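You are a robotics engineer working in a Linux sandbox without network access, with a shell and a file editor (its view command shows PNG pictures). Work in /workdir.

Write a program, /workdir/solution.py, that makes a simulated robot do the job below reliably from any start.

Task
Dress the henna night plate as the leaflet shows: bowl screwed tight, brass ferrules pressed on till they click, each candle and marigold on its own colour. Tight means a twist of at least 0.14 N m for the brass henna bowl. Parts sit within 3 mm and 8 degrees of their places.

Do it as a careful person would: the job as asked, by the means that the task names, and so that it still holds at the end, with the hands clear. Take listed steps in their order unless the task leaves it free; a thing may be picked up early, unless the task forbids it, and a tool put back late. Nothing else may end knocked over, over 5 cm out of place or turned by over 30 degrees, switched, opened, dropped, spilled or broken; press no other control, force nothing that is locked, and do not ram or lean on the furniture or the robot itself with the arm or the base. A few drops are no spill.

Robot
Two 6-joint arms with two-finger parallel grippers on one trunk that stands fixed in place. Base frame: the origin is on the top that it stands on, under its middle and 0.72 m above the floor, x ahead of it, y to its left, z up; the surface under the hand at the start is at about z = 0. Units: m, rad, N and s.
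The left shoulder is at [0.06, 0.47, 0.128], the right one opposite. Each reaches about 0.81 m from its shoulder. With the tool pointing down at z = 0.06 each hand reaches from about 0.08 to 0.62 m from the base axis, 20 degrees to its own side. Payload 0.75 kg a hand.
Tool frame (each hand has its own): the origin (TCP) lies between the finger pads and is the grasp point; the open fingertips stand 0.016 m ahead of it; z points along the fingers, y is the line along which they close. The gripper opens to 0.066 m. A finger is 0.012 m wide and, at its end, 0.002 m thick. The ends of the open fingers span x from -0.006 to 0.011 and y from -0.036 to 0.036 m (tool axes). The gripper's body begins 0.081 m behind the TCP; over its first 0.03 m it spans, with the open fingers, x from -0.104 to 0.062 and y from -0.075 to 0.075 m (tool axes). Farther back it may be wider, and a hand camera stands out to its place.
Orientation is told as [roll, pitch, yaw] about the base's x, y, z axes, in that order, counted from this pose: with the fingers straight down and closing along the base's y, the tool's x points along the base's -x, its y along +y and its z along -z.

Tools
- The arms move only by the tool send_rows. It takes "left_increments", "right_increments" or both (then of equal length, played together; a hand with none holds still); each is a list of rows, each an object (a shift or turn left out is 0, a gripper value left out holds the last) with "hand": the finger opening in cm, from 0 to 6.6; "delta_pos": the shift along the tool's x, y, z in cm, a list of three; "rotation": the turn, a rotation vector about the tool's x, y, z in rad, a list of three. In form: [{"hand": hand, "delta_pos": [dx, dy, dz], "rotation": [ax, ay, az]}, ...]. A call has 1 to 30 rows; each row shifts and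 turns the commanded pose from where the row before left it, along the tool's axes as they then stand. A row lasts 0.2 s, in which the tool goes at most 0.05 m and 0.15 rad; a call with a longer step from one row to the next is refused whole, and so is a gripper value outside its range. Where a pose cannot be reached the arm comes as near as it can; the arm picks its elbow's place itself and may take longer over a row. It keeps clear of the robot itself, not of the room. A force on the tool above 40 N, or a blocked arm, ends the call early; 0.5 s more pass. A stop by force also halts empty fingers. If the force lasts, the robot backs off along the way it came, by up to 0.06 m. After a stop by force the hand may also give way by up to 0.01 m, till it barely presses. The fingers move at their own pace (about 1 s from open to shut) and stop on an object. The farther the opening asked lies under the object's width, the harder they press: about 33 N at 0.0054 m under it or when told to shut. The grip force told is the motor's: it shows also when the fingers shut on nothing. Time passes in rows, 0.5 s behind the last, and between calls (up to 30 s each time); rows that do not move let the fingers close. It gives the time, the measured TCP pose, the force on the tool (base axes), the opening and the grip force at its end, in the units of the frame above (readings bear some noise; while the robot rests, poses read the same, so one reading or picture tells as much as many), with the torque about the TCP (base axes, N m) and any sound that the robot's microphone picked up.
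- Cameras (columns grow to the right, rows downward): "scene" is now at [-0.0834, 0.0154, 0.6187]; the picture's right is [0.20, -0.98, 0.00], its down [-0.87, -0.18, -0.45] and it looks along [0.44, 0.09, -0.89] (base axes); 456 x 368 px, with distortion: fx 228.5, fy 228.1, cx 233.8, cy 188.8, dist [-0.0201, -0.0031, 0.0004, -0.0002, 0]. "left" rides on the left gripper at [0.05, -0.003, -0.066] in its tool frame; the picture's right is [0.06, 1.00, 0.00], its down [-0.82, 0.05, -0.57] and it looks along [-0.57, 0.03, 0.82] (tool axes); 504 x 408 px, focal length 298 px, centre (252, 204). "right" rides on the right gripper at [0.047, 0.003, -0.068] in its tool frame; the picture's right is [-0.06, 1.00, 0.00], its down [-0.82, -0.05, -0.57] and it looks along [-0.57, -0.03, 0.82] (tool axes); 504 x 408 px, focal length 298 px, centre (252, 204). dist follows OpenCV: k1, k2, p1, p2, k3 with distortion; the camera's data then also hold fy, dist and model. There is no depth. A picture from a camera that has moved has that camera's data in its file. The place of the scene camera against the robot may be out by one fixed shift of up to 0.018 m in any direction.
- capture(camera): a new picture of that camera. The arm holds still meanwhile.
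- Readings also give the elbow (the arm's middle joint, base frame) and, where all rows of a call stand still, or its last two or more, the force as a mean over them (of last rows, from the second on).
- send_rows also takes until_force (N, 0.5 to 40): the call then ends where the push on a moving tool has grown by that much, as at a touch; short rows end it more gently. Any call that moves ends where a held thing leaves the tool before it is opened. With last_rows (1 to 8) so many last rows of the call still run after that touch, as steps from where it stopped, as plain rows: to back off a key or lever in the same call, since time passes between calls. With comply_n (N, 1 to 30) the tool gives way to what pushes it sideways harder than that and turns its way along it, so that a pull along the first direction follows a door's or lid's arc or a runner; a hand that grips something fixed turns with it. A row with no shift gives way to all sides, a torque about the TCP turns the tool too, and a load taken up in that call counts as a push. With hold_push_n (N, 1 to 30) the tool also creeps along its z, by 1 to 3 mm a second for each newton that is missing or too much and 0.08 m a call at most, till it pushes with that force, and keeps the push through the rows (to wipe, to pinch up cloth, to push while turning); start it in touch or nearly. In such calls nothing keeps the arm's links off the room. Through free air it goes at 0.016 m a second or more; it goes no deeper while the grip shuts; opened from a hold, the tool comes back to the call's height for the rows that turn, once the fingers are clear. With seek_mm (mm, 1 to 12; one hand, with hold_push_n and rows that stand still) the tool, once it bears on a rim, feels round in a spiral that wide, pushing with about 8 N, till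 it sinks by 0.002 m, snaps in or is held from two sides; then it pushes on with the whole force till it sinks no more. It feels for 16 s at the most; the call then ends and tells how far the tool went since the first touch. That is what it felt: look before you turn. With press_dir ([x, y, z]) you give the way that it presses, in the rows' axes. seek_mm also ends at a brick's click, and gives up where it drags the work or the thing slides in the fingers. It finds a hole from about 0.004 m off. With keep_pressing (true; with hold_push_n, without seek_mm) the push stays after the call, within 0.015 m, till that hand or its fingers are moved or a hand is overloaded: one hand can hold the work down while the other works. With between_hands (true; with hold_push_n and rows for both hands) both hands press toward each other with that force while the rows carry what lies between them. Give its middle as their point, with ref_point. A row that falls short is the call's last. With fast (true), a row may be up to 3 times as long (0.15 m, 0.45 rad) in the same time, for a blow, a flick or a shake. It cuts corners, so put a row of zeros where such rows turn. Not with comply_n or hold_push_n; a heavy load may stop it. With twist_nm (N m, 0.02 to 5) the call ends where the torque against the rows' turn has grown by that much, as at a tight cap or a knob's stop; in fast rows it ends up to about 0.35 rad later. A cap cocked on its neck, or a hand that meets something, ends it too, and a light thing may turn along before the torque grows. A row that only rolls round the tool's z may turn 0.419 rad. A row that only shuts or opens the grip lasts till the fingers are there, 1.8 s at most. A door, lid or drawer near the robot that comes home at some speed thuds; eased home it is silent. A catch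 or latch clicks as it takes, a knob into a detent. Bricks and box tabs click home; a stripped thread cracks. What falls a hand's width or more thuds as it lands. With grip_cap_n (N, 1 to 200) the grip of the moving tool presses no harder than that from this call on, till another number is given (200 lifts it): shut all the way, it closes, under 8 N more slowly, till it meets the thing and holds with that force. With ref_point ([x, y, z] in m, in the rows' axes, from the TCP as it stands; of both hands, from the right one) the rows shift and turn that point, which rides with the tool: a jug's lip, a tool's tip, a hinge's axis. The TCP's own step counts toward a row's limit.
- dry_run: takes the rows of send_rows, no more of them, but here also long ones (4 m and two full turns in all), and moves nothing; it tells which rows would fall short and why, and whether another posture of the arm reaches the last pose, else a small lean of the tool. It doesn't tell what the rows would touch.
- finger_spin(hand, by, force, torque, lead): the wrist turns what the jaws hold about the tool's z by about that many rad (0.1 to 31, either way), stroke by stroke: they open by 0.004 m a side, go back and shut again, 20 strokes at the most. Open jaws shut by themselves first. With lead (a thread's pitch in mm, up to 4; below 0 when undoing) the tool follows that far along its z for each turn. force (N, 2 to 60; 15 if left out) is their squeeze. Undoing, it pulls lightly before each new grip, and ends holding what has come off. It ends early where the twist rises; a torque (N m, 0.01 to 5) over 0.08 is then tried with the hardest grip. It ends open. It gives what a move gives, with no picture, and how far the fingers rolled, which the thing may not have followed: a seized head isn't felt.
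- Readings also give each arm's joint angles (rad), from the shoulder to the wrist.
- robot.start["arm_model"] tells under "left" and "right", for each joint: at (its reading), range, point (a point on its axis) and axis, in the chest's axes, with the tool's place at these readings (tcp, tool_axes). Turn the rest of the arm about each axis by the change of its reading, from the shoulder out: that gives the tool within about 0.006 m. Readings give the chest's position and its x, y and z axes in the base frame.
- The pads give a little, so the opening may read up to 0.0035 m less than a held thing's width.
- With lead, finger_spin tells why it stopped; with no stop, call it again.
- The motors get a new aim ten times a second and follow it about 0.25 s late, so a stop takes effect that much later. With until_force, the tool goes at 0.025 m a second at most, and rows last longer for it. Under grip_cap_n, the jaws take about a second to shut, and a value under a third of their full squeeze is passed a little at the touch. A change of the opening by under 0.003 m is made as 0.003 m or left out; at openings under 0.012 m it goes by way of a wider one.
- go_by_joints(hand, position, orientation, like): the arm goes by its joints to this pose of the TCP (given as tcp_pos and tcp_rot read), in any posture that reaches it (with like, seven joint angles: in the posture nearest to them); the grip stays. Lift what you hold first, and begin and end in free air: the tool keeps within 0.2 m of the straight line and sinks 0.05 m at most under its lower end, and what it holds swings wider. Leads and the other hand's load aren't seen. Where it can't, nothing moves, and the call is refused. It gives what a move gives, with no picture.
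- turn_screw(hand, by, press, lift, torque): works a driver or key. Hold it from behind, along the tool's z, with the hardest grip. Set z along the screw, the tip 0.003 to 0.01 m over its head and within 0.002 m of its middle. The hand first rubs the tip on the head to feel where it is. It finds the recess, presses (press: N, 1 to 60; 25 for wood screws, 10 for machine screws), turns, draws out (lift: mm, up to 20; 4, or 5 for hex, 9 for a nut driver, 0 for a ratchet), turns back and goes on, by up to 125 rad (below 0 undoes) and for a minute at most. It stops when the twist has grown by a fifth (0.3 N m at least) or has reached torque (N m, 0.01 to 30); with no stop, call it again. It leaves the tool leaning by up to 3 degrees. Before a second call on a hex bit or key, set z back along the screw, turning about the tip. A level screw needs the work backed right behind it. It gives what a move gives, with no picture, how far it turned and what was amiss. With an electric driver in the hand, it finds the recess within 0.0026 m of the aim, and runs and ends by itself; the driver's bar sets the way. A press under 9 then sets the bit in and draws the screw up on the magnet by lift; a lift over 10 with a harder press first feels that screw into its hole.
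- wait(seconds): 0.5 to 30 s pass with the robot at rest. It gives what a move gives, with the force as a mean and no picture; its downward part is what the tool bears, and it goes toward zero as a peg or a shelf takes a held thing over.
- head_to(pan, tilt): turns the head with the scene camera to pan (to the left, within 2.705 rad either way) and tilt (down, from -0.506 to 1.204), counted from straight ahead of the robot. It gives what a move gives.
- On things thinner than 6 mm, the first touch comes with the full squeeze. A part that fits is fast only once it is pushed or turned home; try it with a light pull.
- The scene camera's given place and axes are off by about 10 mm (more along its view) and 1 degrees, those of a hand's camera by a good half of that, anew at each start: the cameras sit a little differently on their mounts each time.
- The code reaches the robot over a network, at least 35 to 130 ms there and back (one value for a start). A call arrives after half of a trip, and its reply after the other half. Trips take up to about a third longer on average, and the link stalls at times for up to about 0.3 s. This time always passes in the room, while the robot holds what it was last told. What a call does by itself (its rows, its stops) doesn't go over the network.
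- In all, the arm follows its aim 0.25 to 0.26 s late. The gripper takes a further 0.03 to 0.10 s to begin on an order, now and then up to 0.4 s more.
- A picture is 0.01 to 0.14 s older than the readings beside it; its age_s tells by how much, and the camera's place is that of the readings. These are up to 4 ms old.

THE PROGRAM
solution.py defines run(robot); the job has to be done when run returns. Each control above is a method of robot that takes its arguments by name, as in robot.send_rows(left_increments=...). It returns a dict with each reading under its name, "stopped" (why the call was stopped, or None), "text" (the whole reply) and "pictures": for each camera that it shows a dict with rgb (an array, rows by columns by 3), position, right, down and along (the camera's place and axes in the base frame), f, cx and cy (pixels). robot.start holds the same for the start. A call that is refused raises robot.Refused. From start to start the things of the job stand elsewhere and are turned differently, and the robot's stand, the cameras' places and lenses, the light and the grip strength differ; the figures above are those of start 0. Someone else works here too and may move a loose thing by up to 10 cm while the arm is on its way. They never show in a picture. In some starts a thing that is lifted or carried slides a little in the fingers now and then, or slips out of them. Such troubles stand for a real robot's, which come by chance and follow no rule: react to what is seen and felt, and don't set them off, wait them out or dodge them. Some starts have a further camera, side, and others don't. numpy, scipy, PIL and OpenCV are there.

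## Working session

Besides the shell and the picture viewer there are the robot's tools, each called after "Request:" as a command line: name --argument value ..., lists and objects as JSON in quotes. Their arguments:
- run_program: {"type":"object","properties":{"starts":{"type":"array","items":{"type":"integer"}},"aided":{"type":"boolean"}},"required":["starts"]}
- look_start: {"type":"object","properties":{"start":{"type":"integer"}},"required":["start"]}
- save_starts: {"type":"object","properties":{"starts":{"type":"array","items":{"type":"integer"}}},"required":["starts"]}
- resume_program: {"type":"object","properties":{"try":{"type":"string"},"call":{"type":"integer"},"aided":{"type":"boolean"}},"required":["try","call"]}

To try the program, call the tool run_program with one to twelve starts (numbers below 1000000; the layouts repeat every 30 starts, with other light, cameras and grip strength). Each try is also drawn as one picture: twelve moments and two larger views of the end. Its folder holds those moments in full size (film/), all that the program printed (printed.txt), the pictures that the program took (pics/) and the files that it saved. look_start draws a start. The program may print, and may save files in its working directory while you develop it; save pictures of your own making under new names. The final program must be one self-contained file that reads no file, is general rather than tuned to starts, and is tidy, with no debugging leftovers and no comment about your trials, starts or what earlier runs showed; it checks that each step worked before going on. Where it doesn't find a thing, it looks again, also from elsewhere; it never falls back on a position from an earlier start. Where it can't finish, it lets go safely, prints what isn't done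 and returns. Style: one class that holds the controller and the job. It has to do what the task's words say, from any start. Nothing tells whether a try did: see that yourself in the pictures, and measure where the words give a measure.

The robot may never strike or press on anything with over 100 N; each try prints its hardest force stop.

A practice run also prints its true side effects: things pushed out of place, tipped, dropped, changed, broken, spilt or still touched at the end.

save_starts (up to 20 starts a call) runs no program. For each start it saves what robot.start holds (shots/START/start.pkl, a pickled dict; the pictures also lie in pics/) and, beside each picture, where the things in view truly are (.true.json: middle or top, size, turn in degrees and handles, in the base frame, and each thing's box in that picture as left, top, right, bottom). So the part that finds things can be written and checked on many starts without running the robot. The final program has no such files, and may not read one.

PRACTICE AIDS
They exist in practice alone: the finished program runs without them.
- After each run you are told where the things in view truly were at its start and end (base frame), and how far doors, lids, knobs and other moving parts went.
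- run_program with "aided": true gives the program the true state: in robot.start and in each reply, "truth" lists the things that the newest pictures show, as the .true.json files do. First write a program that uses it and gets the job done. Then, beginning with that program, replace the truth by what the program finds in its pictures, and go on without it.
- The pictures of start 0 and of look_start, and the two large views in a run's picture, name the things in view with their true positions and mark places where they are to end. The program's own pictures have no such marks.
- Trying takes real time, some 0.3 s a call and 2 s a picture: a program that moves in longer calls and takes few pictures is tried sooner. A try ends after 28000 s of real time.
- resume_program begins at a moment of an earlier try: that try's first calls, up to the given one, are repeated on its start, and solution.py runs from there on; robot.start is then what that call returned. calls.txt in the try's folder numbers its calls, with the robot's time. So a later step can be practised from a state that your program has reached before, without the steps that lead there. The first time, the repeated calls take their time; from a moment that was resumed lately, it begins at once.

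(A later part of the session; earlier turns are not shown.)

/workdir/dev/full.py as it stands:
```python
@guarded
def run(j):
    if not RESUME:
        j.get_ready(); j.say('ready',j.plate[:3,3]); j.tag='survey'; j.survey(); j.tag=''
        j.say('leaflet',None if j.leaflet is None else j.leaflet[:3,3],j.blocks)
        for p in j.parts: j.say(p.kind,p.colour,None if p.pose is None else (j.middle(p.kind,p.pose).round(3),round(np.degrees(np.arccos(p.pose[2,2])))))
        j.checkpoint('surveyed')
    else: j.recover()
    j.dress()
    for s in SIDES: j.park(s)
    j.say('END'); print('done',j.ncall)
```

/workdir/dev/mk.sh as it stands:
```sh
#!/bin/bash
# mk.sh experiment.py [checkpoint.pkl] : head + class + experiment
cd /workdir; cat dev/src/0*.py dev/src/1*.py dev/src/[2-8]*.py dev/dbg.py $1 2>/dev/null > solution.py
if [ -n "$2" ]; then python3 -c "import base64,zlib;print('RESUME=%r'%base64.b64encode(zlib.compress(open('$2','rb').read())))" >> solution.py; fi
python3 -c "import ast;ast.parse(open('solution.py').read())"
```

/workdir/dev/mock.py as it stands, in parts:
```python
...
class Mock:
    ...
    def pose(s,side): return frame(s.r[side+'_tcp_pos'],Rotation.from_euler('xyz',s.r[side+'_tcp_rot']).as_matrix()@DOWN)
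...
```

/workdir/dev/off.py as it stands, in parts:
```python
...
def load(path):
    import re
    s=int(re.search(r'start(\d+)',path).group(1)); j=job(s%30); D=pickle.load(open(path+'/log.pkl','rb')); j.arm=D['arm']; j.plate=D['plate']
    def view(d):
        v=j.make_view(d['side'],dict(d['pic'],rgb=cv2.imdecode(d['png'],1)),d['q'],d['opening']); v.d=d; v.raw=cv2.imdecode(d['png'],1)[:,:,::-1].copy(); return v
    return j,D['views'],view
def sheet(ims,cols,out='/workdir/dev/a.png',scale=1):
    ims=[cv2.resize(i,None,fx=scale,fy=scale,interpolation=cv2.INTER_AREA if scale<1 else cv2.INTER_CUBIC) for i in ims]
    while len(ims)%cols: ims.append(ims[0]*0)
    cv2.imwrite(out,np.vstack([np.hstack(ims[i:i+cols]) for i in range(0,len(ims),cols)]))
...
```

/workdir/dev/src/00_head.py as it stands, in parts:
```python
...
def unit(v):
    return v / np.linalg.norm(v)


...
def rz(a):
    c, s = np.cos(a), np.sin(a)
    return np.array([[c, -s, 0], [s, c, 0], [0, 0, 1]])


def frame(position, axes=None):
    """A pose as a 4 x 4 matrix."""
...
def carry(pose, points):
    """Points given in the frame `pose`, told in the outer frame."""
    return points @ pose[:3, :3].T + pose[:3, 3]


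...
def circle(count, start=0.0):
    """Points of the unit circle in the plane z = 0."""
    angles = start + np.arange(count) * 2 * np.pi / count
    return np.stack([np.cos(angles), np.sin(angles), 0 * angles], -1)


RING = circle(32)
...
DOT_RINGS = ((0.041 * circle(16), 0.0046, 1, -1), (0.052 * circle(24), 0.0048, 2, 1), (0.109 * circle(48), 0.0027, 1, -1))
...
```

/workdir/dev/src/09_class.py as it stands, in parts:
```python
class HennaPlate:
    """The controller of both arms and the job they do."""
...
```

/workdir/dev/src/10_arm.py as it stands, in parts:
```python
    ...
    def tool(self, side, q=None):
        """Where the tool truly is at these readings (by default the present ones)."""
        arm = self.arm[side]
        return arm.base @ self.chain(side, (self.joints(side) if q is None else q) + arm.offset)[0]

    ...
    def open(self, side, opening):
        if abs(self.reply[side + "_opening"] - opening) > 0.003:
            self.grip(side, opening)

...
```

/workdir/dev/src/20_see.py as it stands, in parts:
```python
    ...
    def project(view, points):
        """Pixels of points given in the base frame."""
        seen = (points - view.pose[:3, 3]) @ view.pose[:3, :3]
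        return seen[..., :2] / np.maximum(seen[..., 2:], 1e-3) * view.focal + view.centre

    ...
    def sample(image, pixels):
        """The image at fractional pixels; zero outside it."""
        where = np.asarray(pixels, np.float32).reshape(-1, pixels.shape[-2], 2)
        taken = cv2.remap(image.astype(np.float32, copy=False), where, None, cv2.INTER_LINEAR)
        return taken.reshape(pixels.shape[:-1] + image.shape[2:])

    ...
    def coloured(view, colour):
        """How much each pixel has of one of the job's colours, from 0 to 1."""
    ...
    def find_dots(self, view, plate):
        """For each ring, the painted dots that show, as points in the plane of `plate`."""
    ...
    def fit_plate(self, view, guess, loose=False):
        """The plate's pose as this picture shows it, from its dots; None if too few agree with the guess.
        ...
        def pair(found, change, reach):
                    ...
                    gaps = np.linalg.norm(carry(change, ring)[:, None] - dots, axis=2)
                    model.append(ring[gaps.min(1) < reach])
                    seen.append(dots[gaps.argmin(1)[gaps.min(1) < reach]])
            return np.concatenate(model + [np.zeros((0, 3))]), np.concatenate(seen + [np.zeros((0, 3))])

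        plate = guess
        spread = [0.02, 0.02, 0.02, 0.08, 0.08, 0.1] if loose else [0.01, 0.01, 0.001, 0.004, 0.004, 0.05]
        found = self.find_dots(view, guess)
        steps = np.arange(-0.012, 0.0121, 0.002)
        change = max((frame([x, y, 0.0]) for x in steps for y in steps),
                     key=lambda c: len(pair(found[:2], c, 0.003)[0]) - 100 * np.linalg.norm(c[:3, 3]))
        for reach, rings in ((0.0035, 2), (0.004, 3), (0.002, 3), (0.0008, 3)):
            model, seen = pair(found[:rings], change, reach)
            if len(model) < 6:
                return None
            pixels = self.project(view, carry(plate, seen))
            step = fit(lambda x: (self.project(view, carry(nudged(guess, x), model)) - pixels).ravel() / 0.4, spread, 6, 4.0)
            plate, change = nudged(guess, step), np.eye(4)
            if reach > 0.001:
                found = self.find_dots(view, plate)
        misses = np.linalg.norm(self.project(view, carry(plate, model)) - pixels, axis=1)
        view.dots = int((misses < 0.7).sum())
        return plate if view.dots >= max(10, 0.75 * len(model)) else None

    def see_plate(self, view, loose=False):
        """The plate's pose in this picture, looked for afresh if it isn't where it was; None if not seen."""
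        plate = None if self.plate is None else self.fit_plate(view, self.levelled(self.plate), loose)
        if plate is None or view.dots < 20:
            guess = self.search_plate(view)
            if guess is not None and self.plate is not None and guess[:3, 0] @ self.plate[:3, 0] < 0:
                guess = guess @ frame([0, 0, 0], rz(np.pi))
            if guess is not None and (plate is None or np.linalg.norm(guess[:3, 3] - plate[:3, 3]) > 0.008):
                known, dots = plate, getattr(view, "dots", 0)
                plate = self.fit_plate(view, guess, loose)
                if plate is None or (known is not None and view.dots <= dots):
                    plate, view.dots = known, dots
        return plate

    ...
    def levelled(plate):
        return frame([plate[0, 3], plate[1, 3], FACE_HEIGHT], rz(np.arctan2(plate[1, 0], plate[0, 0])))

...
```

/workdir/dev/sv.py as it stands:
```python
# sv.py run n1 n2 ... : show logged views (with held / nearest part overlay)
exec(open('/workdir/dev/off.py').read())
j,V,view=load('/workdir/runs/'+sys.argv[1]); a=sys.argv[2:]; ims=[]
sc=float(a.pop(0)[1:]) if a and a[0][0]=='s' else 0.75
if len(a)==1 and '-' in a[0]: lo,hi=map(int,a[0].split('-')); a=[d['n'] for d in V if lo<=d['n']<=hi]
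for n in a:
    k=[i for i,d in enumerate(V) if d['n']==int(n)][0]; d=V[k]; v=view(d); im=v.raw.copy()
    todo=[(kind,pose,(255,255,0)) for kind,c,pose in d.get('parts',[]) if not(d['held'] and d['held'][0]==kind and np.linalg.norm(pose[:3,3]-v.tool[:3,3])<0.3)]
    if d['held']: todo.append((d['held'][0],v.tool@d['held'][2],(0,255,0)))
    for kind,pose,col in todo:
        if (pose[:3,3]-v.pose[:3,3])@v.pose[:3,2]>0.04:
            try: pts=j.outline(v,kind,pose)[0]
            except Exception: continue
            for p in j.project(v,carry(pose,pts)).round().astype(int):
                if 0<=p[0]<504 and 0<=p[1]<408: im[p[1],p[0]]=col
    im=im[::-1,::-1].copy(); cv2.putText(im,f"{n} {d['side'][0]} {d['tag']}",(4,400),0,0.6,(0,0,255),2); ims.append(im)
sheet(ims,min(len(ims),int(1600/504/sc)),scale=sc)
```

```bash
cd /workdir && python3 dev/sv.py 025_start1 s1.0 208 285 355
```

```text
(no output)
```

View /workdir/dev/a.png

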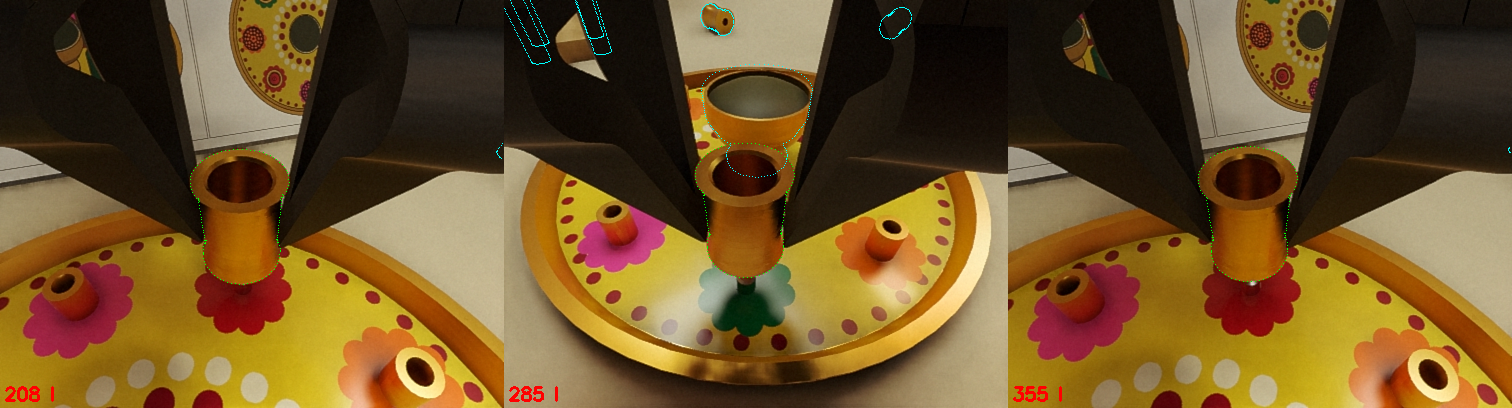

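```bash
cd /workdir && python3 - <<'EOF'
def sub(path, old, new, count=1):
    s=open(path).read(); assert s.count(old)>=1, (path, old); open(path,'w').write(s.replace(old,new,count))
sub('dev/src/20_see.py','''        steps = np.arange(-0.012, 0.0121, 0.002)
        change = max((frame([x, y, 0.0]) for x in steps for y in steps),
                     key=lambda c: len(pair(found[:2], c, 0.003)[0]) - 100 * np.linalg.norm(c[:3, 3]))
        for reach, rings in ((0.0035, 2), (0.004, 3), (0.002, 3), (0.0008, 3)):
''','''        steps, first = np.arange(-0.012, 0.0121, 0.002), 2 if len(found[0]) + len(found[1]) >= 10 else 3
        change = max((frame([x, y, 0.0]) for x in steps for y in steps),
                     key=lambda c: len(pair(found[:first], c, 0.003)[0]) - 100 * np.linalg.norm(c[:3, 3]))
        for reach, rings in ((0.0035, first), (0.004, 3), (0.002, 3), (0.0008, 3)):
''')
sub('dev/src/20_see.py','''        return plate if view.dots >= max(10, 0.75 * len(model)) else None
''','''        return plate if view.dots >= max(10, 0.75 * len(model)) and self.flowers_agree(view, plate) else None

    def flowers_agree(self, view, plate):
        """Whether the flowers fit this pose better than one that is turned by a dot of the outer ring."""
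        disc = np.r_[0.012 * RING, 0.017 * RING]
        scores = [sum(self.sample(self.coloured(view, colour), self.project(view, carry(plate, (at + disc) @ rz(yaw).T))).sum()
                      for at, colour in zip(FLOWERS, FLOWER_COLOURS)) for yaw in np.radians([0, -7.5, 7.5])]
        return scores[0] > max(10, *scores[1:])
''')
EOF
cat > dev/t9.py <<'EOF'
exec(open('/workdir/dev/off.py').read())
HennaPlate.say=lambda s,*a:None
for run in sys.argv[1:]:
    j,V,view=load('/workdir/runs/'+run)
    for d in V:
        if d['plate'] is None: continue
        v=view(d)
        if np.linalg.norm((v.tool[:3,3]-d['plate'][:3,3])[:2])>0.11 or v.tool[2,3]>0.13: continue
        j.plate=d['plate']; t=time.time(); p=j.see_plate(v)
        print(run,d['n'],d['held'] and d['held'][0],getattr(v,'dots',None),None if p is None else np.round(1000*(carry(p,FLOWERS)-carry(j.plate,FLOWERS))[np.argmin(np.linalg.norm(carry(p,FLOWERS)-v.tool[:3,3],axis=1))],1),'%.2fs'%(time.time()-t))
EOF
python3 dev/t9.py 025_start1 024_start1
```

```text
025_start1 90 bowl 37 [0.2 0.  0.8] 0.14s
025_start1 93 bowl 33 [-0.1  0.2 -0.7] 0.11s
025_start1 103 bowl 26 [ 0.1 -0.2 -0.1] 0.11s
025_start1 106 None 26 [-0.2  0.1  0.2] 0.13s
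025_start1 121 None 23 [-0.1 -0.8 -0.1] 0.11s
025_start1 135 None 23 [ 0.1 -0.1  0.2] 0.11s
025_start1 148 None 23 [ 0.2 -0.2 -0. ] 0.11s
025_start1 208 ferrule 12 [ 1.  -1.1 -0.3] 0.13s
025_start1 212 ferrule 14 [-0.2 -0.4  0.2] 0.13s
025_start1 216 ferrule 14 [-0.3 -0.5  0.4] 0.13s
025_start1 285 ferrule 17 [-0.3  0.4  0.6] 0.13s
025_start1 289 ferrule 16 [ 0.2 -0.1 -0. ] 0.14s
025_start1 293 ferrule 16 [-0.   0.1  0.1] 0.13s
025_start1 355 ferrule 12 [0.2 0.4 0.3] 0.13s
025_start1 359 ferrule 10 [-0.6  0.9  0.1] 0.13s
025_start1 363 ferrule 11 [-0.7 -0.   0.3] 0.14s
025_start1 413 ferrule 11 [-0.6  0.   0.6] 0.13s
025_start1 417 ferrule 11 [-0.5  0.2  1.1] 0.14s
025_start1 421 ferrule 12 [-0.1 -0.4  0.1] 0.14s
025_start1 447 ferrule 11 [-0.   0.1  0.6] 0.14s
025_start1 451 ferrule 13 [-0.2 -0.1  0.2] 0.14s
025_start1 455 ferrule 12 [-1.   0.2  0.2] 0.15s
025_start1 524 ferrule 22 [0.3 0.1 0.4] 0.14s
025_start1 528 ferrule 20 [-0.6 -0.9  0.3] 0.13s
025_start1 532 ferrule 22 [-0.6  0.2  0.6] 0.13s
025_start1 600 ferrule 17 [-0.3  0.   0.6] 0.14s
025_start1 604 ferrule 16 [0.3 0.3 0.8] 0.14s
025_start1 608 ferrule 16 [ 0.1  0.  -0.1] 0.14s
025_start1 636 ferrule 19 [ 0.4 -0.   0.3] 0.14s
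025_start1 640 ferrule 19 [0.3 0.1 0.2] 0.14s
025_start1 644 ferrule 19 [ 0.3 -0.3  0.5] 0.14s
025_start1 670 ferrule 11 [0.3 0.1 0.2] 0.13s
025_start1 674 ferrule 12 [-0.5 -0.   0.1] 0.14s
025_start1 678 ferrule 14 [-0.8 -0.4  0.3] 0.15s
024_start1 244 marigold 33 [0. 0. 0.] 0.12s
024_start1 246 marigold 31 [-0.1 -0.  -0.1] 0.12s
024_start1 248 marigold 27 [-0.1  0.3  0.4] 0.12s
024_start1 261 marigold 19 [-0.1 -0.5 -0.3] 0.13s
024_start1 264 None 41 [ 0.2 -1.1 -0.1] 0.12s
024_start1 278 candle 12 [-0.8  0.3  0.1] 0.13s
024_start1 280 candle 13 [-0.7  0.3 -0.3] 0.13s
024_start1 282 candle 15 [-0.7  0.5 -0.1] 0.13s
024_start1 295 candle 14 [-0.2  1.5 -0.4] 0.13s
024_start1 298 None 19 [-0.2  1.4  0. ] 0.15s
```

```bash
cd /workdir && cat > dev/t10.py <<'EOF'
exec(open('/workdir/dev/off.py').read())
j,V,view=load('/workdir/runs/'+sys.argv[1]); ims=[]
for n in sys.argv[2:]:
    d=[d for d in V if d['n']==int(n)][0]; v=view(d); j.plate=d['plate']; p=j.see_plate(v)
    if p is None: p=j.plate
    im=v.raw.copy()
    for (ring,*_),f in zip(DOT_RINGS,j.find_dots(v,p)):
        for x in j.project(v,carry(p,ring)): cv2.circle(im,tuple(int(round(t)) for t in x),1,(255,255,0),-1)
        for x in j.project(v,carry(p,f)): cv2.circle(im,tuple(int(round(t)) for t in x),7,(0,255,0),1)
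    im[~v.free]//=2; im[~v.free,0]=90
    ims.append(im[::-1,::-1].copy())
sheet(ims,3)
EOF
python3 dev/t10.py 025_start1 208 285 359
```

```text
(no output)
```

View /workdir/dev/a.png

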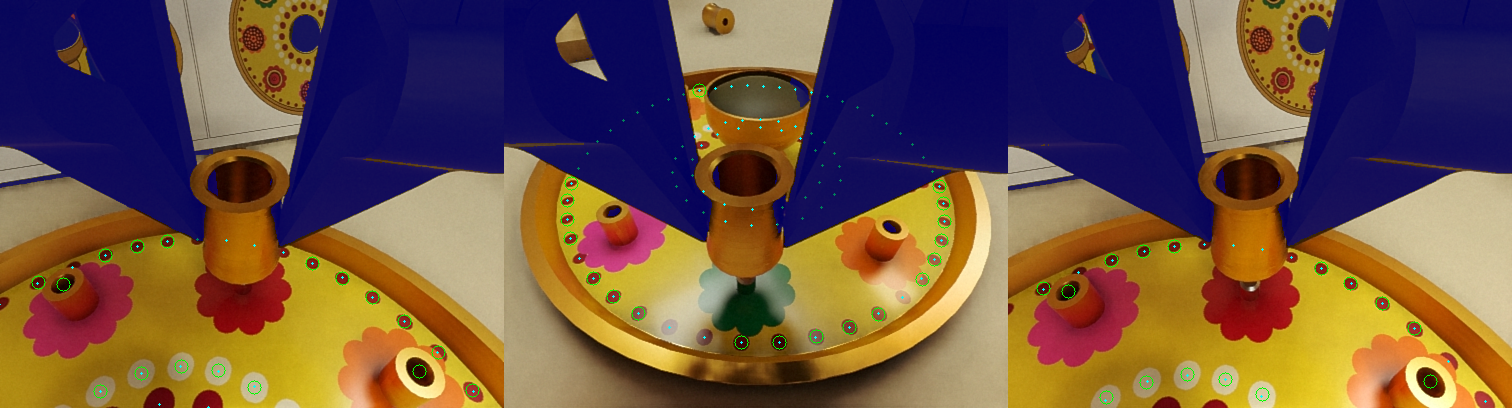

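```bash
cd /workdir && cat > dev/t11.py <<'EOF'
exec(open('/workdir/dev/off.py').read())
res={0:[],1:[],2:[]}; close={0:[],1:[],2:[]}
for run in sys.argv[1:]:
    j,V,view=load('/workdir/runs/'+run)
    for d in V:
        if d['plate'] is None: continue
        v=view(d); j.plate=d['plate']; p=j.fit_plate(v,j.levelled(j.plate),loose=True)
        if p is None or v.dots<22: continue
        for i,((ring,*_),f) in enumerate(zip(DOT_RINGS,j.find_dots(v,p))):
            for x in f:
                g=np.linalg.norm(ring-x,axis=1); k=g.argmin()
                if g[k]<0.001:
                    u=unit(ring[k]); e=x-ring[k]; (close if v.pose[2,3]<0.17 else res)[i].append((k,e@u,np.cross(u,e)[2]))
for name,R in (('far',res),('close',close)):
  for i in R:
    a=np.array(R[i]); 
    if len(a): print(name,i,len(a),1000*a[:,1:].mean(0),1000*a[:,1:].std(0))
a=np.array(res[2]+close[2]); print(np.round([1000*a[a[:,0]==k,1:].mean(0) for k in range(48)],2).T)
EOF
python3 dev/t11.py 025_start1 014_start1 014_start3
```

```text
far 0 855 [-0.0467  0.0127] [0.1694 0.1258]
far 1 1404 [-0.0382 -0.0234] [0.2166 0.1706]
far 2 1760 [0.0254 0.0035] [0.1431 0.142 ]
close 0 303 [-0.081  -0.0047] [0.2185 0.1528]
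close 1 422 [-0.0218 -0.0144] [0.2117 0.1697]
close 2 455 [0.0315 0.0048] [0.1633 0.1514]
[[ 0.31  0.11  0.12 -0.05 -0.    0.01   nan -0.04  0.   -0.09  0.2   0.11  0.16  0.08  0.07 -0.12 -0.05 -0.12 -0.01 -0.06  0.04 -0.    0.1   0.1   0.39  0.09  0.16
  -0.01  0.01 -0.01 -0.2  -0.06  0.07 -0.07  0.13  0.1    nan  0.09  0.12 -0.02 -0.02 -0.02  0.03 -0.03 -0.01 -0.06  0.1   0.08]
 [-0.16 -0.14 -0.14 -0.04 -0.07  0.06   nan -0.09 -0.16  0.04  0.16  0.12 -0.22 -0.13 -0.14 -0.07  0.08  0.11  0.04 -0.04 -0.08  0.06  0.1   0.15 -0.13 -0.16 -0.08
  -0.01 -0.08  0.14 -0.1  -0.02 -0.07  0.09  0.17  0.19   nan -0.11 -0.04 -0.03 -0.07  0.11  0.01 -0.08  0.07  0.07  0.11  0.15]]/workdir/dev/t11.py:18: RuntimeWarning: Mean of empty slice.
  a=np.array(res[2]+close[2]); print(np.round([1000*a[a[:,0]==k,1:].mean(0) for k in range(48)],2).T)
numpy/_core/_methods.py:136: RuntimeWarning: invalid value encountered in divide
  ret = um.true_divide(
```

```bash
cd /workdir && python3 - <<'EOF'
def sub(path, old, new, count=1):
    s=open(path).read(); assert s.count(old)>=1, (path, old); open(path,'w').write(s.replace(old,new,count))
sub('dev/src/20_see.py','''        view.dots = int((misses < 0.7).sum())
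        return plate if view.dots >= max(10,''','''        sizes = view.focal / np.linalg.norm(carry(plate, model) - view.pose[:3, 3], axis=1)
        view.dots = int((misses < np.maximum(0.7, 0.0005 * sizes)).sum())
        return plate if view.dots >= max(8,''')
sub('dev/src/20_see.py','''        if plate is None or view.dots < 20:''','''        if plate is None or view.dots < 12:''')
EOF
python3 dev/t9.py 025_start1 | awk '{print $4}' | tr '\n' ' '; dev/mk.sh dev/full.py runs/025_start1/ck169.pkl
```

```text
37 34 27 30 28 27 28 14 15 15 18 17 16 13 12 11 13 12 13 13 15 13 23 21 24 18 17 17 20 20 19 12 14 15 
```

Request:
resume_program --try "025_start1" --call 169 --aided true

```text
start 1: the program ran to its end; ended at 1260 s after 648 calls; force stops 0; side effects: none; picture: runs/026_start1/film.png
truly, at the start (base frame, m): henna night plate middle [0.33, 0.058, 0.011], turned -76.0 degrees; candle middle [0.385, -0.195, 0.039], turned 180.0 degrees; plastic marigold middle [0.024, 0.109, 0.018], turned -53.0 degrees; candle middle [0.445, -0.195, 0.039], turned 180.0 degrees; plastic marigold middle [0.104, 0.299, 0.018], turned 69.0 degrees; candle middle [0.385, -0.255, 0.039], turned 180.0 degrees; plastic marigold middle [0.118, 0.207, 0.018], turned -28.0 degrees; candle middle [0.445, -0.255, 0.039], turned 180.0 degrees; plastic marigold middle [0.486, 0.334, 0.018], turned 156.0 degrees; brass henna bowl middle [0.321, 0.372, 0.025], turned -98.0 degrees; candle ferrule middle [0.243, -0.21, 0.013], turned -83.0 degrees; candle ferrule middle [0.208, -0.281, 0.013], turned -150.0 degrees; candle ferrule middle [0.143, -0.074, 0.013], turned 41.0 degrees; candle ferrule middle [0.048, -0.101, 0.013], turned 27.0 degrees;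 leaflet middle [0.606, 0.051, 0.133], turned -91.0 degrees; lac bangle middle [0.32, -0.445, 0.006], turned -90.0 degrees
truly, at the end (base frame, m): henna night plate middle [0.341, 0.046, 0.011], turned -78.0 degrees; candle middle [0.268, 0.092, 0.058], turned 146.0 degrees; plastic marigold middle [0.36, -0.04, 0.024], turned -75.0 degrees; candle middle [0.294, -0.027, 0.058], turned -118.0 degrees; plastic marigold middle [0.255, 0.027, 0.024], turned 35.0 degrees; candle middle [0.413, 0.0, 0.058], turned -103.0 degrees; plastic marigold middle [0.322, 0.132, 0.024], turned 15.0 degrees; candle middle [0.387, 0.119, 0.058], turned -143.0 degrees; plastic marigold middle [0.427, 0.065, 0.024], turned -3.0 degrees; brass henna bowl middle [0.341, 0.046, 0.029], turned -131.0 degrees; candle ferrule middle [0.268, 0.092, 0.021], turned -10.0 degrees; candle ferrule middle [0.294, -0.026, 0.021], turned -84.0 degrees; candle ferrule middle [0.413, 0.0, 0.021], turned 19.0 degrees; candle ferrule middle [0.387, 0.118, 0.021], turned -101.0 degrees; lac bangle middle [0.32, -0.445, 0.006], turned -90.0 degrees; lac bangle middle [0.225, -0.445, 0.006], turned -90.0 degrees
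Trying again: the candle can't be put there in this grip
Trying again: the plate doesn't show under the hand
done 817
```

```bash
cd /workdir && grep -v -E " (held|standing|at|shut|near|down) " runs/026_start1/dbg.txt | cut -c1-150 | sed -n 1,175p
```

```text
#176 t309 inspect ferrule brass [ 0.1438 -0.0752  0.0134] -> [ 0.1428 -0.0756  0.0133] [ 0.7632  0.6462 -0.0022] q 0.51 ([0.143, -0.074, 0.013], 41.0,
#176 t309 openness [0.6 0.6]
#176 t309 plan ferrule brass left -40 3.14 1.85 (array([0.132, 0.076, 0.   ]), array([0., 0., 1.]))
#199 t359 inspect ferrule brass [0.1314 0.0771 0.0177] -> [0.1315 0.0773 0.0165] [0.0048 0.0016 1.    ] q 0.39 ([0.13, 0.078, 0.017], -26.0, 0)
#199 t359 openness [0.04 0.34]
#199 t359 plan ferrule brass left 10 4.97 0.02 None
#209 t380 plate [ 0.6 -0.9  0.1] moved 1.2 14
#210 t381 over rel [-0.1 -0.7 17.5] [-0.2  0. ] F [2.0, -1.8, 2.7] 
#211 t381 plate [-0.  -0.3  0.3] moved 0.6 12
#216 t386 over rel [-0.2 -0.  12.2] [0. 0.] F [-1.5, 1.2, 1.4] 
#217 t387 z8.9 rel [-0.1  0.   8.6] [0.1 0. ] F [-0.7, 0.8, 3.4] 
#218 t388 z5.5 rel [-0.7  0.   6.2] [0.3 0.1] F [-0.6, 0.6, 3.9] 
#219 t389 z3.5 rel [-1.1 -0.4  4.5] [0.3 0.1] F [-0.5, -0.1, 3.9] 
#220 t390 z0.8 rel [-1.4 -0.4  1.8] [0.3 0.1] F [-2.5, 2.5, 4.3] 
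#221 t390 plate [ 1.4 -1.1 -0.7] moved 2.4 9
#221 t390 sunk rel [0.2 0.2 1.8] [-0.5 -0.8] F [-2.5, 2.5, 4.3] 
#225 t398 plate [-0.3  0.1  0.2] moved 0.6 42
#230 t403 bear 2 l [404.6   7.4  48.8] roll 2.72 F [1.5, -2.5, 3.8] M [0.15, 0.15, 0.01] op 0.0 25.7 
#231 t404 bear 4 l [404.7   7.3  46.2] roll 2.72 F [-1.9, 2.0, 2.5] M [0.14, 0.12, 0.01] op 0.0 25.8 
#232 t405 bear 6 l [405.1   6.6  45.1] roll 2.72 F [-0.1, -0.2, 1.7] M [0.14, 0.15, 0.0] op 0.0 25.4 
#233 t406 bear 8 l [405.3   6.6  44.5] roll 2.72 F [-2.9, 3.2, 4.7] M [0.11, 0.16, -0.01] op 0.0 25.5 
#234 t407 bear 10 l [405.4   6.5  44.4] roll 2.72 F [-1.3, 2.8, 7.0] M [0.15, 0.14, 0.01] op 0.0 25.5 
#235 t408 bear 12 l [405.9   5.8  44.3] roll 2.72 F [-0.7, 0.9, 10.6] M [0.18, 0.17, 0.0] op 0.0 25.9 
#236 t408 bear 14 l [406.2   5.7  44. ] roll 2.72 F [-2.2, 3.0, 12.2] M [0.13, 0.23, 0.02] op 0.0 25.6 
#237 t409 TEXT go_by_joints ['heard: snap']
#237 t409 bear 16 l [407.1   4.6  43.8] roll 2.72 F [2.9, -4.5, 15.5] M [0.26, 0.33, -0.01] op 0.0 25.6 
#239 t412 CHECKPOINT fitted ferrule
#244 t428 inspect ferrule brass [ 0.2056 -0.2837  0.0135] -> [ 0.2052 -0.2839  0.0133] [-0.8736 -0.4865 -0.0075] q 0.61 ([0.208, -0.281, 0.013], -150.
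#244 t428 openness [0.6  0.45]
#244 t428 plan ferrule brass right -90 3.14 2.45 (array([ 0.104 , -0.192 ,  0.0138]), array([0.7071, 0.7071, 0.    ]))
#265 t467 inspect ferrule brass [ 0.1161 -0.18    0.0134] -> [ 0.1178 -0.1819  0.0125] [ 0.7021  0.7121 -0.0046] q 0.54 ([0.119, -0.18, 0.014], -40.0,
#265 t467 openness [0.6  0.56]
#265 t467 plan ferrule brass left -40 3.14 1.38 (array([0.132, 0.076, 0.   ]), array([0., 0., 1.]))
#285 t513 inspect ferrule brass [0.1321 0.076  0.0181] -> [0.1316 0.0762 0.017 ] [ 0.0029 -0.0018  1.    ] q 0.34 ([0.13, 0.077, 0.017], -67.0, 0)
#285 t513 openness [0.6  0.29]
#285 t513 plan ferrule brass right 0 1.31 0.0 None
#295 t533 plate [1.  0.1 0.3] moved 1.3 18
#297 t535 over rel [-0.5  0.6 16.4] [0.4 0.2] F [5.9, 11.4, -2.5] 
#298 t535 plate [-0.2 -0.7 -1.7] moved 2.1 15
#300 t537 over rel [-0.1 -0.2 12.7] [0.  0.1] F [-4.9, -9.7, -1.4] 
#301 t538 z10.3 rel [ 1.1 -0.7 11.6] [-0.3  0.1] F [-0.7, -0.1, 4.5] 
#302 t539 z7.9 rel [ 0.8 -0.7  8.3] [-0.3  0.1] F [0.1, 1.5, 4.0] 
#303 t540 z5.5 rel [ 0.8 -0.3  5.3] [-0.3  0.1] F [0.9, 3.1, 2.2] 
#304 t541 z3.1 rel [ 0.6 -0.5  3.6] [-0.3  0.1] F [0.0, 0.7, 4.6] 
#305 t542 z0.8 rel [ 0.7 -0.5  3.1] [-0.4  0.2] F [1.2, 3.5, 10.6] 
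#306 t542 plate [0.3 0.8 1.5] moved 2.1 15
#306 t542 sunk rel [-0.3  0.2  2.2] [ 0.5 -0.6] F [1.2, 3.5, 10.6] 
#310 t546 plate [0.4 0.5 0.2] moved 0.7 43
#314 t550 bear 2 r [289.2 -18.7  47.5] roll 0.06 F [0.5, 1.7, 2.7] M [-0.17, 0.04, 0.0] op 0.0 25.9 
#315 t551 bear 4 r [289.3 -18.8  45.6] roll 0.06 F [0.7, 0.7, 3.9] M [-0.19, 0.03, -0.02] op 0.0 26.0 
#316 t552 bear 6 r [289.3 -18.7  44.6] roll 0.06 F [0.6, 0.7, 5.7] M [-0.19, 0.07, 0.02] op 0.0 25.7 
#317 t553 bear 8 r [289.4 -18.4  44.2] roll 0.06 F [1.6, 4.4, 11.5] M [-0.3, 0.13, -0.03] op 0.0 25.9 
#318 t554 bear 10 r [289.4 -18.3  44.1] roll 0.06 F [0.7, 2.8, 13.1] M [-0.32, 0.14, 0.03] op 0.0 25.5 
#319 t554 bear 12 r [289.6 -18.4  44.2] roll 0.06 F [0.8, 1.4, 16.0] M [-0.41, 0.15, 0.01] op 0.0 25.5 
#320 t555 bear 14 r [289.6 -18.2  44.2] roll 0.05 F [0.7, 1.0, 17.4] M [-0.47, 0.24, -0.02] op 0.0 25.8 
#321 t556 TEXT go_by_joints ['heard: snap']
#321 t556 bear 16 r [290.5 -17.1  43.4] roll 0.05 F [-0.7, -0.7, 18.1] M [-0.18, 0.14, 0.04] op 0.0 25.5 
#323 t559 CHECKPOINT fitted ferrule
#329 t575 inspect ferrule brass [ 0.0474 -0.1018  0.0139] -> [ 0.047  -0.1015  0.0128] [ 0.8993  0.4373 -0.0024] q 0.50 ([0.048, -0.101, 0.013], 27.0,
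#329 t575 openness [0.6 0.6]
#329 t575 plan ferrule brass left -40 3.14 1.39 (array([0.132, 0.076, 0.   ]), array([0., 0., 1.]))
#349 t621 inspect ferrule brass [0.1321 0.0767 0.0178] -> [0.1318 0.0765 0.0171] [-0.0012 -0.0023  1.    ] q 0.32 ([0.13, 0.077, 0.017], -64.0, 0)
#349 t621 openness [0.6 0.6]
#349 t621 plan ferrule brass left 0 4.97 0.02 None
#360 t641 plate [0.8 1.3 0.1] moved 1.6 23
#361 t642 over rel [-0.2  0.  16.7] [0.1 0.1] F [0.5, -0.2, 2.5] 
#362 t642 plate [0.3 0.4 0.1] moved 0.5 23
#364 t644 over rel [ 0.   0.2 12.2] [-0.1 -0.3] F [-6.6, 6.8, -1.0] 
#365 t645 z8.9 rel [0.3 0.2 8.4] [-0.2 -0.5] F [0.4, -0.9, 2.4] 
#366 t645 z5.5 rel [0.2 0.3 5.3] [-0.1 -0.4] F [0.0, -0.6, 2.2] 
#367 t646 z3.1 rel [0.5 0.2 2.8] [-0.1 -0.4] F [0.9, -1.1, 3.1] 
#368 t647 z0.8 rel [-0.   0.1  1.5] [-0.1 -0.4] F [1.0, -0.9, 4.4] 
#369 t647 plate [-0.2 -0.1 -0.4] moved 0.6 20
#369 t647 sunk rel [ 0.  -0.   1.8] [-0.2 -0.1] F [1.0, -0.9, 4.4] 
#373 t652 plate [-0.  -0.2 -0.2] moved 0.4 35
#377 t656 bear 2 l [380.2 121.4  46.8] roll -1.05 F [0.7, 0.1, 3.3] M [0.09, 0.15, 0.03] op 0.0 25.9 
#378 t657 bear 4 l [380.6 121.2  45.5] roll -1.05 F [0.0, -0.2, 3.6] M [0.1, 0.16, -0.01] op 0.0 26.0 
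#379 t658 bear 6 l [381.  120.2  45. ] roll -1.05 F [0.2, 0.6, 5.3] M [0.1, 0.1, 0.0] op 0.0 25.5 
#380 t659 bear 8 l [381.2 120.   44.5] roll -1.05 F [-0.9, 3.4, 8.7] M [0.09, 0.13, 0.04] op 0.0 25.7 
#381 t660 bear 10 l [381.  119.9  44.5] roll -1.05 F [-3.3, 4.6, 11.3] M [0.07, 0.18, -0.01] op 0.0 26.0 
#382 t661 bear 12 l [381.2 119.7  44.4] roll -1.05 F [-3.3, 4.3, 14.2] M [0.09, 0.17, 0.04] op 0.0 25.8 
#383 t661 bear 14 l [381.8 119.3  44.2] roll -1.05 F [-4.0, 5.6, 16.6] M [0.11, 0.23, 0.02] op 0.0 25.8 
#384 t662 bear 16 l [383.  118.1  44. ] roll -1.05 F [-1.6, 2.5, 20.6] M [0.24, 0.22, 0.0] op 0.0 25.2 
#385 t663 bear 18 l [384.2 116.8  44.1] roll -1.04 F [-3.2, 5.3, 20.0] M [0.21, 0.23, 0.01] op 0.0 25.1 
#386 t664 bear 20 l [386.1 114.7  43.7] roll -1.04 F [-3.0, 4.6, 25.4] M [0.16, 0.21, 0.07] op 0.0 25.6 
#387 t665 bear 22 l [388.9 112.   43.5] roll -1.05 F [-2.1, 3.7, 26.0] M [0.31, 0.18, -0.03] op 0.0 25.5 
#388 t666 TEXT go_by_joints ['heard: snap']
#388 t666 bear 24 l [392.4 109.3  42.9] roll -1.05 F [-5.0, 4.8, 25.3] M [0.12, 0.22, 0.0] op 0.0 25.7 
#390 t668 CHECKPOINT fitted ferrule
#395 t683 inspect ferrule brass [ 0.2411 -0.2134  0.0125] -> [ 0.2408 -0.2136  0.0132] [ 0.1094 -0.994  -0.0037] q 0.53 ([0.243, -0.21, 0.013], -83.0,
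#395 t683 openness [0.6 0.6]
#395 t683 plan ferrule brass right 50 0.0 1.46 (array([0.132, 0.092, 0.   ]), array([0., 0., 1.]))
#416 t727 inspect ferrule brass [0.1314 0.0927 0.0171] -> [0.1317 0.0942 0.0173] [ 0.0007 -0.0037  1.    ] q 0.29 ([0.13, 0.095, 0.017], -53.0, 0)
#416 t727 openness [0.6 0.6]
#416 t727 plan ferrule brass left 0 4.97 0.0 None
#425 t741 plate [ 3.4 -4.9  0.4] moved 6.8 15
#427 t743 over rel [-0.5 -0.5 17.6] [0.1 0. ] F [4.3, -9.5, -1.8] 
#428 t743 plate [ 0.2  0.1 -0.4] moved 0.5 16
#429 t744 over rel [ 0.3  0.3 12.8] [-0.1  0.2] F [-0.1, 0.0, 1.9] 
#430 t745 z10.4 rel [ 0.4  0.  10.5] [-0.   0.2] F [0.4, -1.3, 2.4] 
#431 t746 z7.9 rel [0.2 0.3 8.4] [0.1 0.2] F [0.5, -0.3, 3.0] 
#432 t747 z5.5 rel [0.1 0.5 6. ] [-0.   0.1] F [-1.2, -0.3, 3.9] 
#433 t748 z3.4 rel [0.1 0.5 4. ] [-0.   0.1] F [-0.6, -0.7, 3.4] 
#434 t749 z0.8 rel [0.2 0.6 2.7] [-0.   0.1] F [-0.8, 0.6, 7.7] 
#435 t749 plate [-0.1 -0.2  0.2] moved 0.4 14
#435 t749 sunk rel [0.2 0.4 2.4] [0.1 0.3] F [-0.8, 0.6, 7.7] 
#439 t754 plate [ 0.2 -0.2  0.1] moved 0.3 36
#443 t758 bear 2 l [268.6  91.9  47.2] roll 0.48 F [1.3, -0.4, 3.3] M [0.14, 0.11, 0.01] op 0.0 15.8 
#444 t759 bear 4 l [268.5  91.6  45.6] roll 0.48 F [-0.2, -0.6, 4.6] M [0.14, 0.06, -0.01] op 0.0 16.0 
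#445 t760 bear 6 l [268.6  91.4  45.2] roll 0.48 F [-0.5, 0.3, 7.7] M [0.15, 0.12, -0.01] op 0.0 16.2 
#446 t760 bear 8 l [269.1  90.6  44.8] roll 0.48 F [-0.6, 0.2, 9.2] M [0.14, 0.1, -0.04] op 0.0 16.3 
#447 t761 bear 10 l [269.3  90.2  44.5] roll 0.48 F [-2.7, 3.9, 13.2] M [0.06, 0.14, 0.0] op 0.0 16.2 
#448 t762 bear 12 l [269.6  88.9  44.7] roll 0.48 F [-1.2, 3.1, 18.8] M [0.2, 0.13, -0.03] op 0.0 16.0 
#449 t763 bear 14 l [270.5  87.3  44.3] roll 0.48 F [-2.0, 4.0, 21.4] M [0.22, 0.19, -0.09] op 0.0 16.2 
#450 t764 bear 16 l [270.8  86.4  44.3] roll 0.48 F [-4.5, 6.9, 21.2] M [0.15, 0.2, -0.04] op 0.0 15.7 
#451 t765 bear 18 l [271.5  84.6  44.2] roll 0.48 F [-4.3, 6.2, 25.1] M [0.14, 0.23, -0.05] op 0.0 16.0 
#452 t766 bear 20 l [272.5  82.1  44.2] roll 0.48 F [-3.4, 4.9, 27.1] M [0.23, 0.29, -0.05] op 0.0 16.2 
#453 t766 bear 22 l [273.9  79.5  44.1] roll 0.48 F [-7.0, 9.9, 29.7] M [0.14, 0.31, 0.0] op 0.0 16.0 
#454 t767 TEXT go_by_joints ['heard: snap']
#454 t767 bear 24 l [276.7  75.3  43.4] roll 0.48 F [-4.8, 8.5, 31.7] M [0.08, 0.18, -0.03] op 0.0 16.3 
#456 t770 CHECKPOINT fitted ferrule
#461 t778 inspect marigold pink [0.4917 0.3272 0.026 ] -> [0.4915 0.327  0.0253] [ 0.0013 -0.001   1.    ] q 0.59 ([0.486, 0.334, 0.018], 156.0, 0)
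#461 t778 plan marigold pink left 30 0.26 0.21 None
#472 t801 plate [ 2.8 -5.6 -0. ] moved 6.9 26
#474 t803 over rel [-0.6  2.1 23.7] [ 0.2 -0.5] F [-11.0, 8.3, -0.4] 
#475 t803 plate [-0.2 -0.2  0.1] moved 0.5 23
#480 t808 over rel [ 0.7  0.1 19. ] [-0.2 -0.2] F [0.5, -0.3, -3.9] 
#481 t808 z15.5 rel [ 0.7  0.1 15.2] [-0.1 -0. ] F [3.8, -2.1, 3.4] 
#482 t809 z12.0 rel [ 0.6  0.1 12.2] [-0.1 -0. ] F [1.5, -0.5, 4.6] 
#483 t810 z9.5 rel [0.8 0.3 9.5] [-0.1 -0. ] F [1.7, -1.4, 3.6] 
#484 t811 z6.9 rel [0.9 0.2 6.8] [-0.1 -0. ] F [1.4, -1.6, 2.7] 
#485 t812 z4.2 rel [0.6 0.1 4.1] [-0.  0.] F [2.1, -2.0, 2.9] 
#486 t813 z1.5 rel [0.6 0.2 2.4] [-0.  0.] F [1.8, -1.7, 6.7] 
#487 t813 plate [-0.2 -0.1 -0.3] moved 0.6 20
#487 t813 sunk rel [0.4 0.  2.7] [ 0.  -0.1] F [1.8, -1.7, 6.7] 
#490 t817 plate [0.4 0.  0.7] moved 0.9 41
#490 t817 seated marigold [-0.6  2.9 -1.6] [-1.7 -2.4] ([0.426, 0.065, 0.024], -3.0, 0)
#490 t817 CHECKPOINT fitted marigold
#496 t831 inspect marigold pink [0.1096 0.2989 0.0257] -> [0.1091 0.2984 0.0258] [ 0.0021 -0.005   1.    ] q 0.61 ([0.104, 0.299, 0.018], 69.0, 0)
#496 t831 plan marigold pink left 30 0.79 0.26 None
#507 t848 plate [-0.2  0.1 -0.2] moved 0.6 36
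#509 t850 over rel [-0.5 -1.1 24.2] [0.1 0.3] F [1.7, -10.2, -1.5] 
#510 t850 plate [-0.1  0.5 -0.4] moved 0.9 31
#515 t854 over rel [-0.4 -0.1 19.2] [0.  0.1] F [2.3, -10.6, -2.6] 
#516 t855 z16.8 rel [-0.3 -1.5 17.5] [0.  0.3] F [-0.1, -1.4, 2.7] 
#517 t856 z14.4 rel [-0.4 -1.7 16.4] [0.  0.4] F [-1.2, -0.4, 4.4] 
#518 t857 z12.0 rel [-0.8 -2.  11.9] [-0.1  0.5] F [-0.6, -0.7, 2.9] 
#519 t858 z8.4 rel [-0.6 -2.   8.7] [-0.1  0.5] F [-0.6, -0.3, 3.2] 
#520 t859 z5.0 rel [-0.8 -2.   5.4] [-0.1  0.5] F [-0.5, -1.6, 3.4] 
#521 t860 z1.5 rel [-0.5 -2.   2.7] [0.  0.5] F [-0.5, -0.1, 4.2] 
#522 t860 plate [ 0.4 -0.3  0.3] moved 0.7 21
#522 t860 sunk rel [-0.3 -3.5  1.7] [-0.2  0.1] F [-0.5, -0.1, 4.2] 
#525 t863 plate [-0.2  0.1 -0.3] moved 0.5 42
#525 t863 seated marigold [-0.1 -1.   0. ] [ 0.1 -0.3] ([0.255, 0.027, 0.024], 35.0, 0)
#525 t863 CHECKPOINT fitted marigold
#531 t876 inspect marigold orange [0.0265 0.1099 0.024 ] -> [0.0262 0.1096 0.0255] [-0.0027  0.0034  1.    ] q 0.71 ([0.024, 0.109, 0.018], -53.0, 0)
#531 t876 plan marigold orange left 30 5.24 0.2 None
#542 t897 plate [-0.1 -0.1 -0.1] moved 0.2 8
#543 t898 over rel [-0.3 -0.5 24.2] [ 0.  -0.1] F [-0.2, -0.1, 3.0] 
#544 t898 plate [ 0.3 -0.3  0.6] moved 0.8 8
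#549 t903 over rel [-1.7  0.6 20.9] [0.3 0. ] F [-6.2, 9.1, 0.2] 
#550 t904 z17.9 rel [-2.4 -0.7 18.9] [0.6 0.3] F [0.0, 0.0, 3.5] 
#551 t905 z15.0 rel [-3.6 -1.4 16.9] [0.9 0.4] F [2.1, -1.5, 5.8] 
#552 t906 z12.0 rel [-5.6 -1.8 17. ] [1.6 0.5] F [0.8, -0.1, 7.6] 
#553 t906 plate [-0.6  0.9 -0.5] moved 1.2 8
#553 t906 sunk rel [-7.2 -2.2 17.2] [0.6 0.7] F [0.8, -0.1, 7.6] 
#556 t909 over rel [-0.5  0.4 24.6] [ 0.2 -0. ] F [-4.2, 4.2, 1.2] 
#557 t909 plate [ 0.4 -0.5  0.1] moved 0.7 8
#562 t913 over rel [-2.  -0.  19.7] [ 0.2 -0.1] F [1.4, -0.9, 2.7] 
#563 t914 z17.1 rel [-2.  -0.1 17.8] [ 0.2 -0.1] F [0.6, -0.6, 2.9] 
#564 t915 z14.6 rel [-2.8 -0.1 17.6] [ 0.4 -0. ] F [-1.9, 2.8, 5.1] 
#565 t915 plate [ 0.1  0.  -0.1] moved 0.1 8
#565 t915 sunk rel [-3.7  0.  17.4] [-0.2  0. ] F [-1.9, 2.8, 5.1] 
#568 t918 over rel [ 0.9  0.5 24.1] [ 0.1 -0.2] F [6.5, -9.6, -2.8] 
#569 t918 plate [-0.1 -0.3  0.1] moved 0.4 8
```

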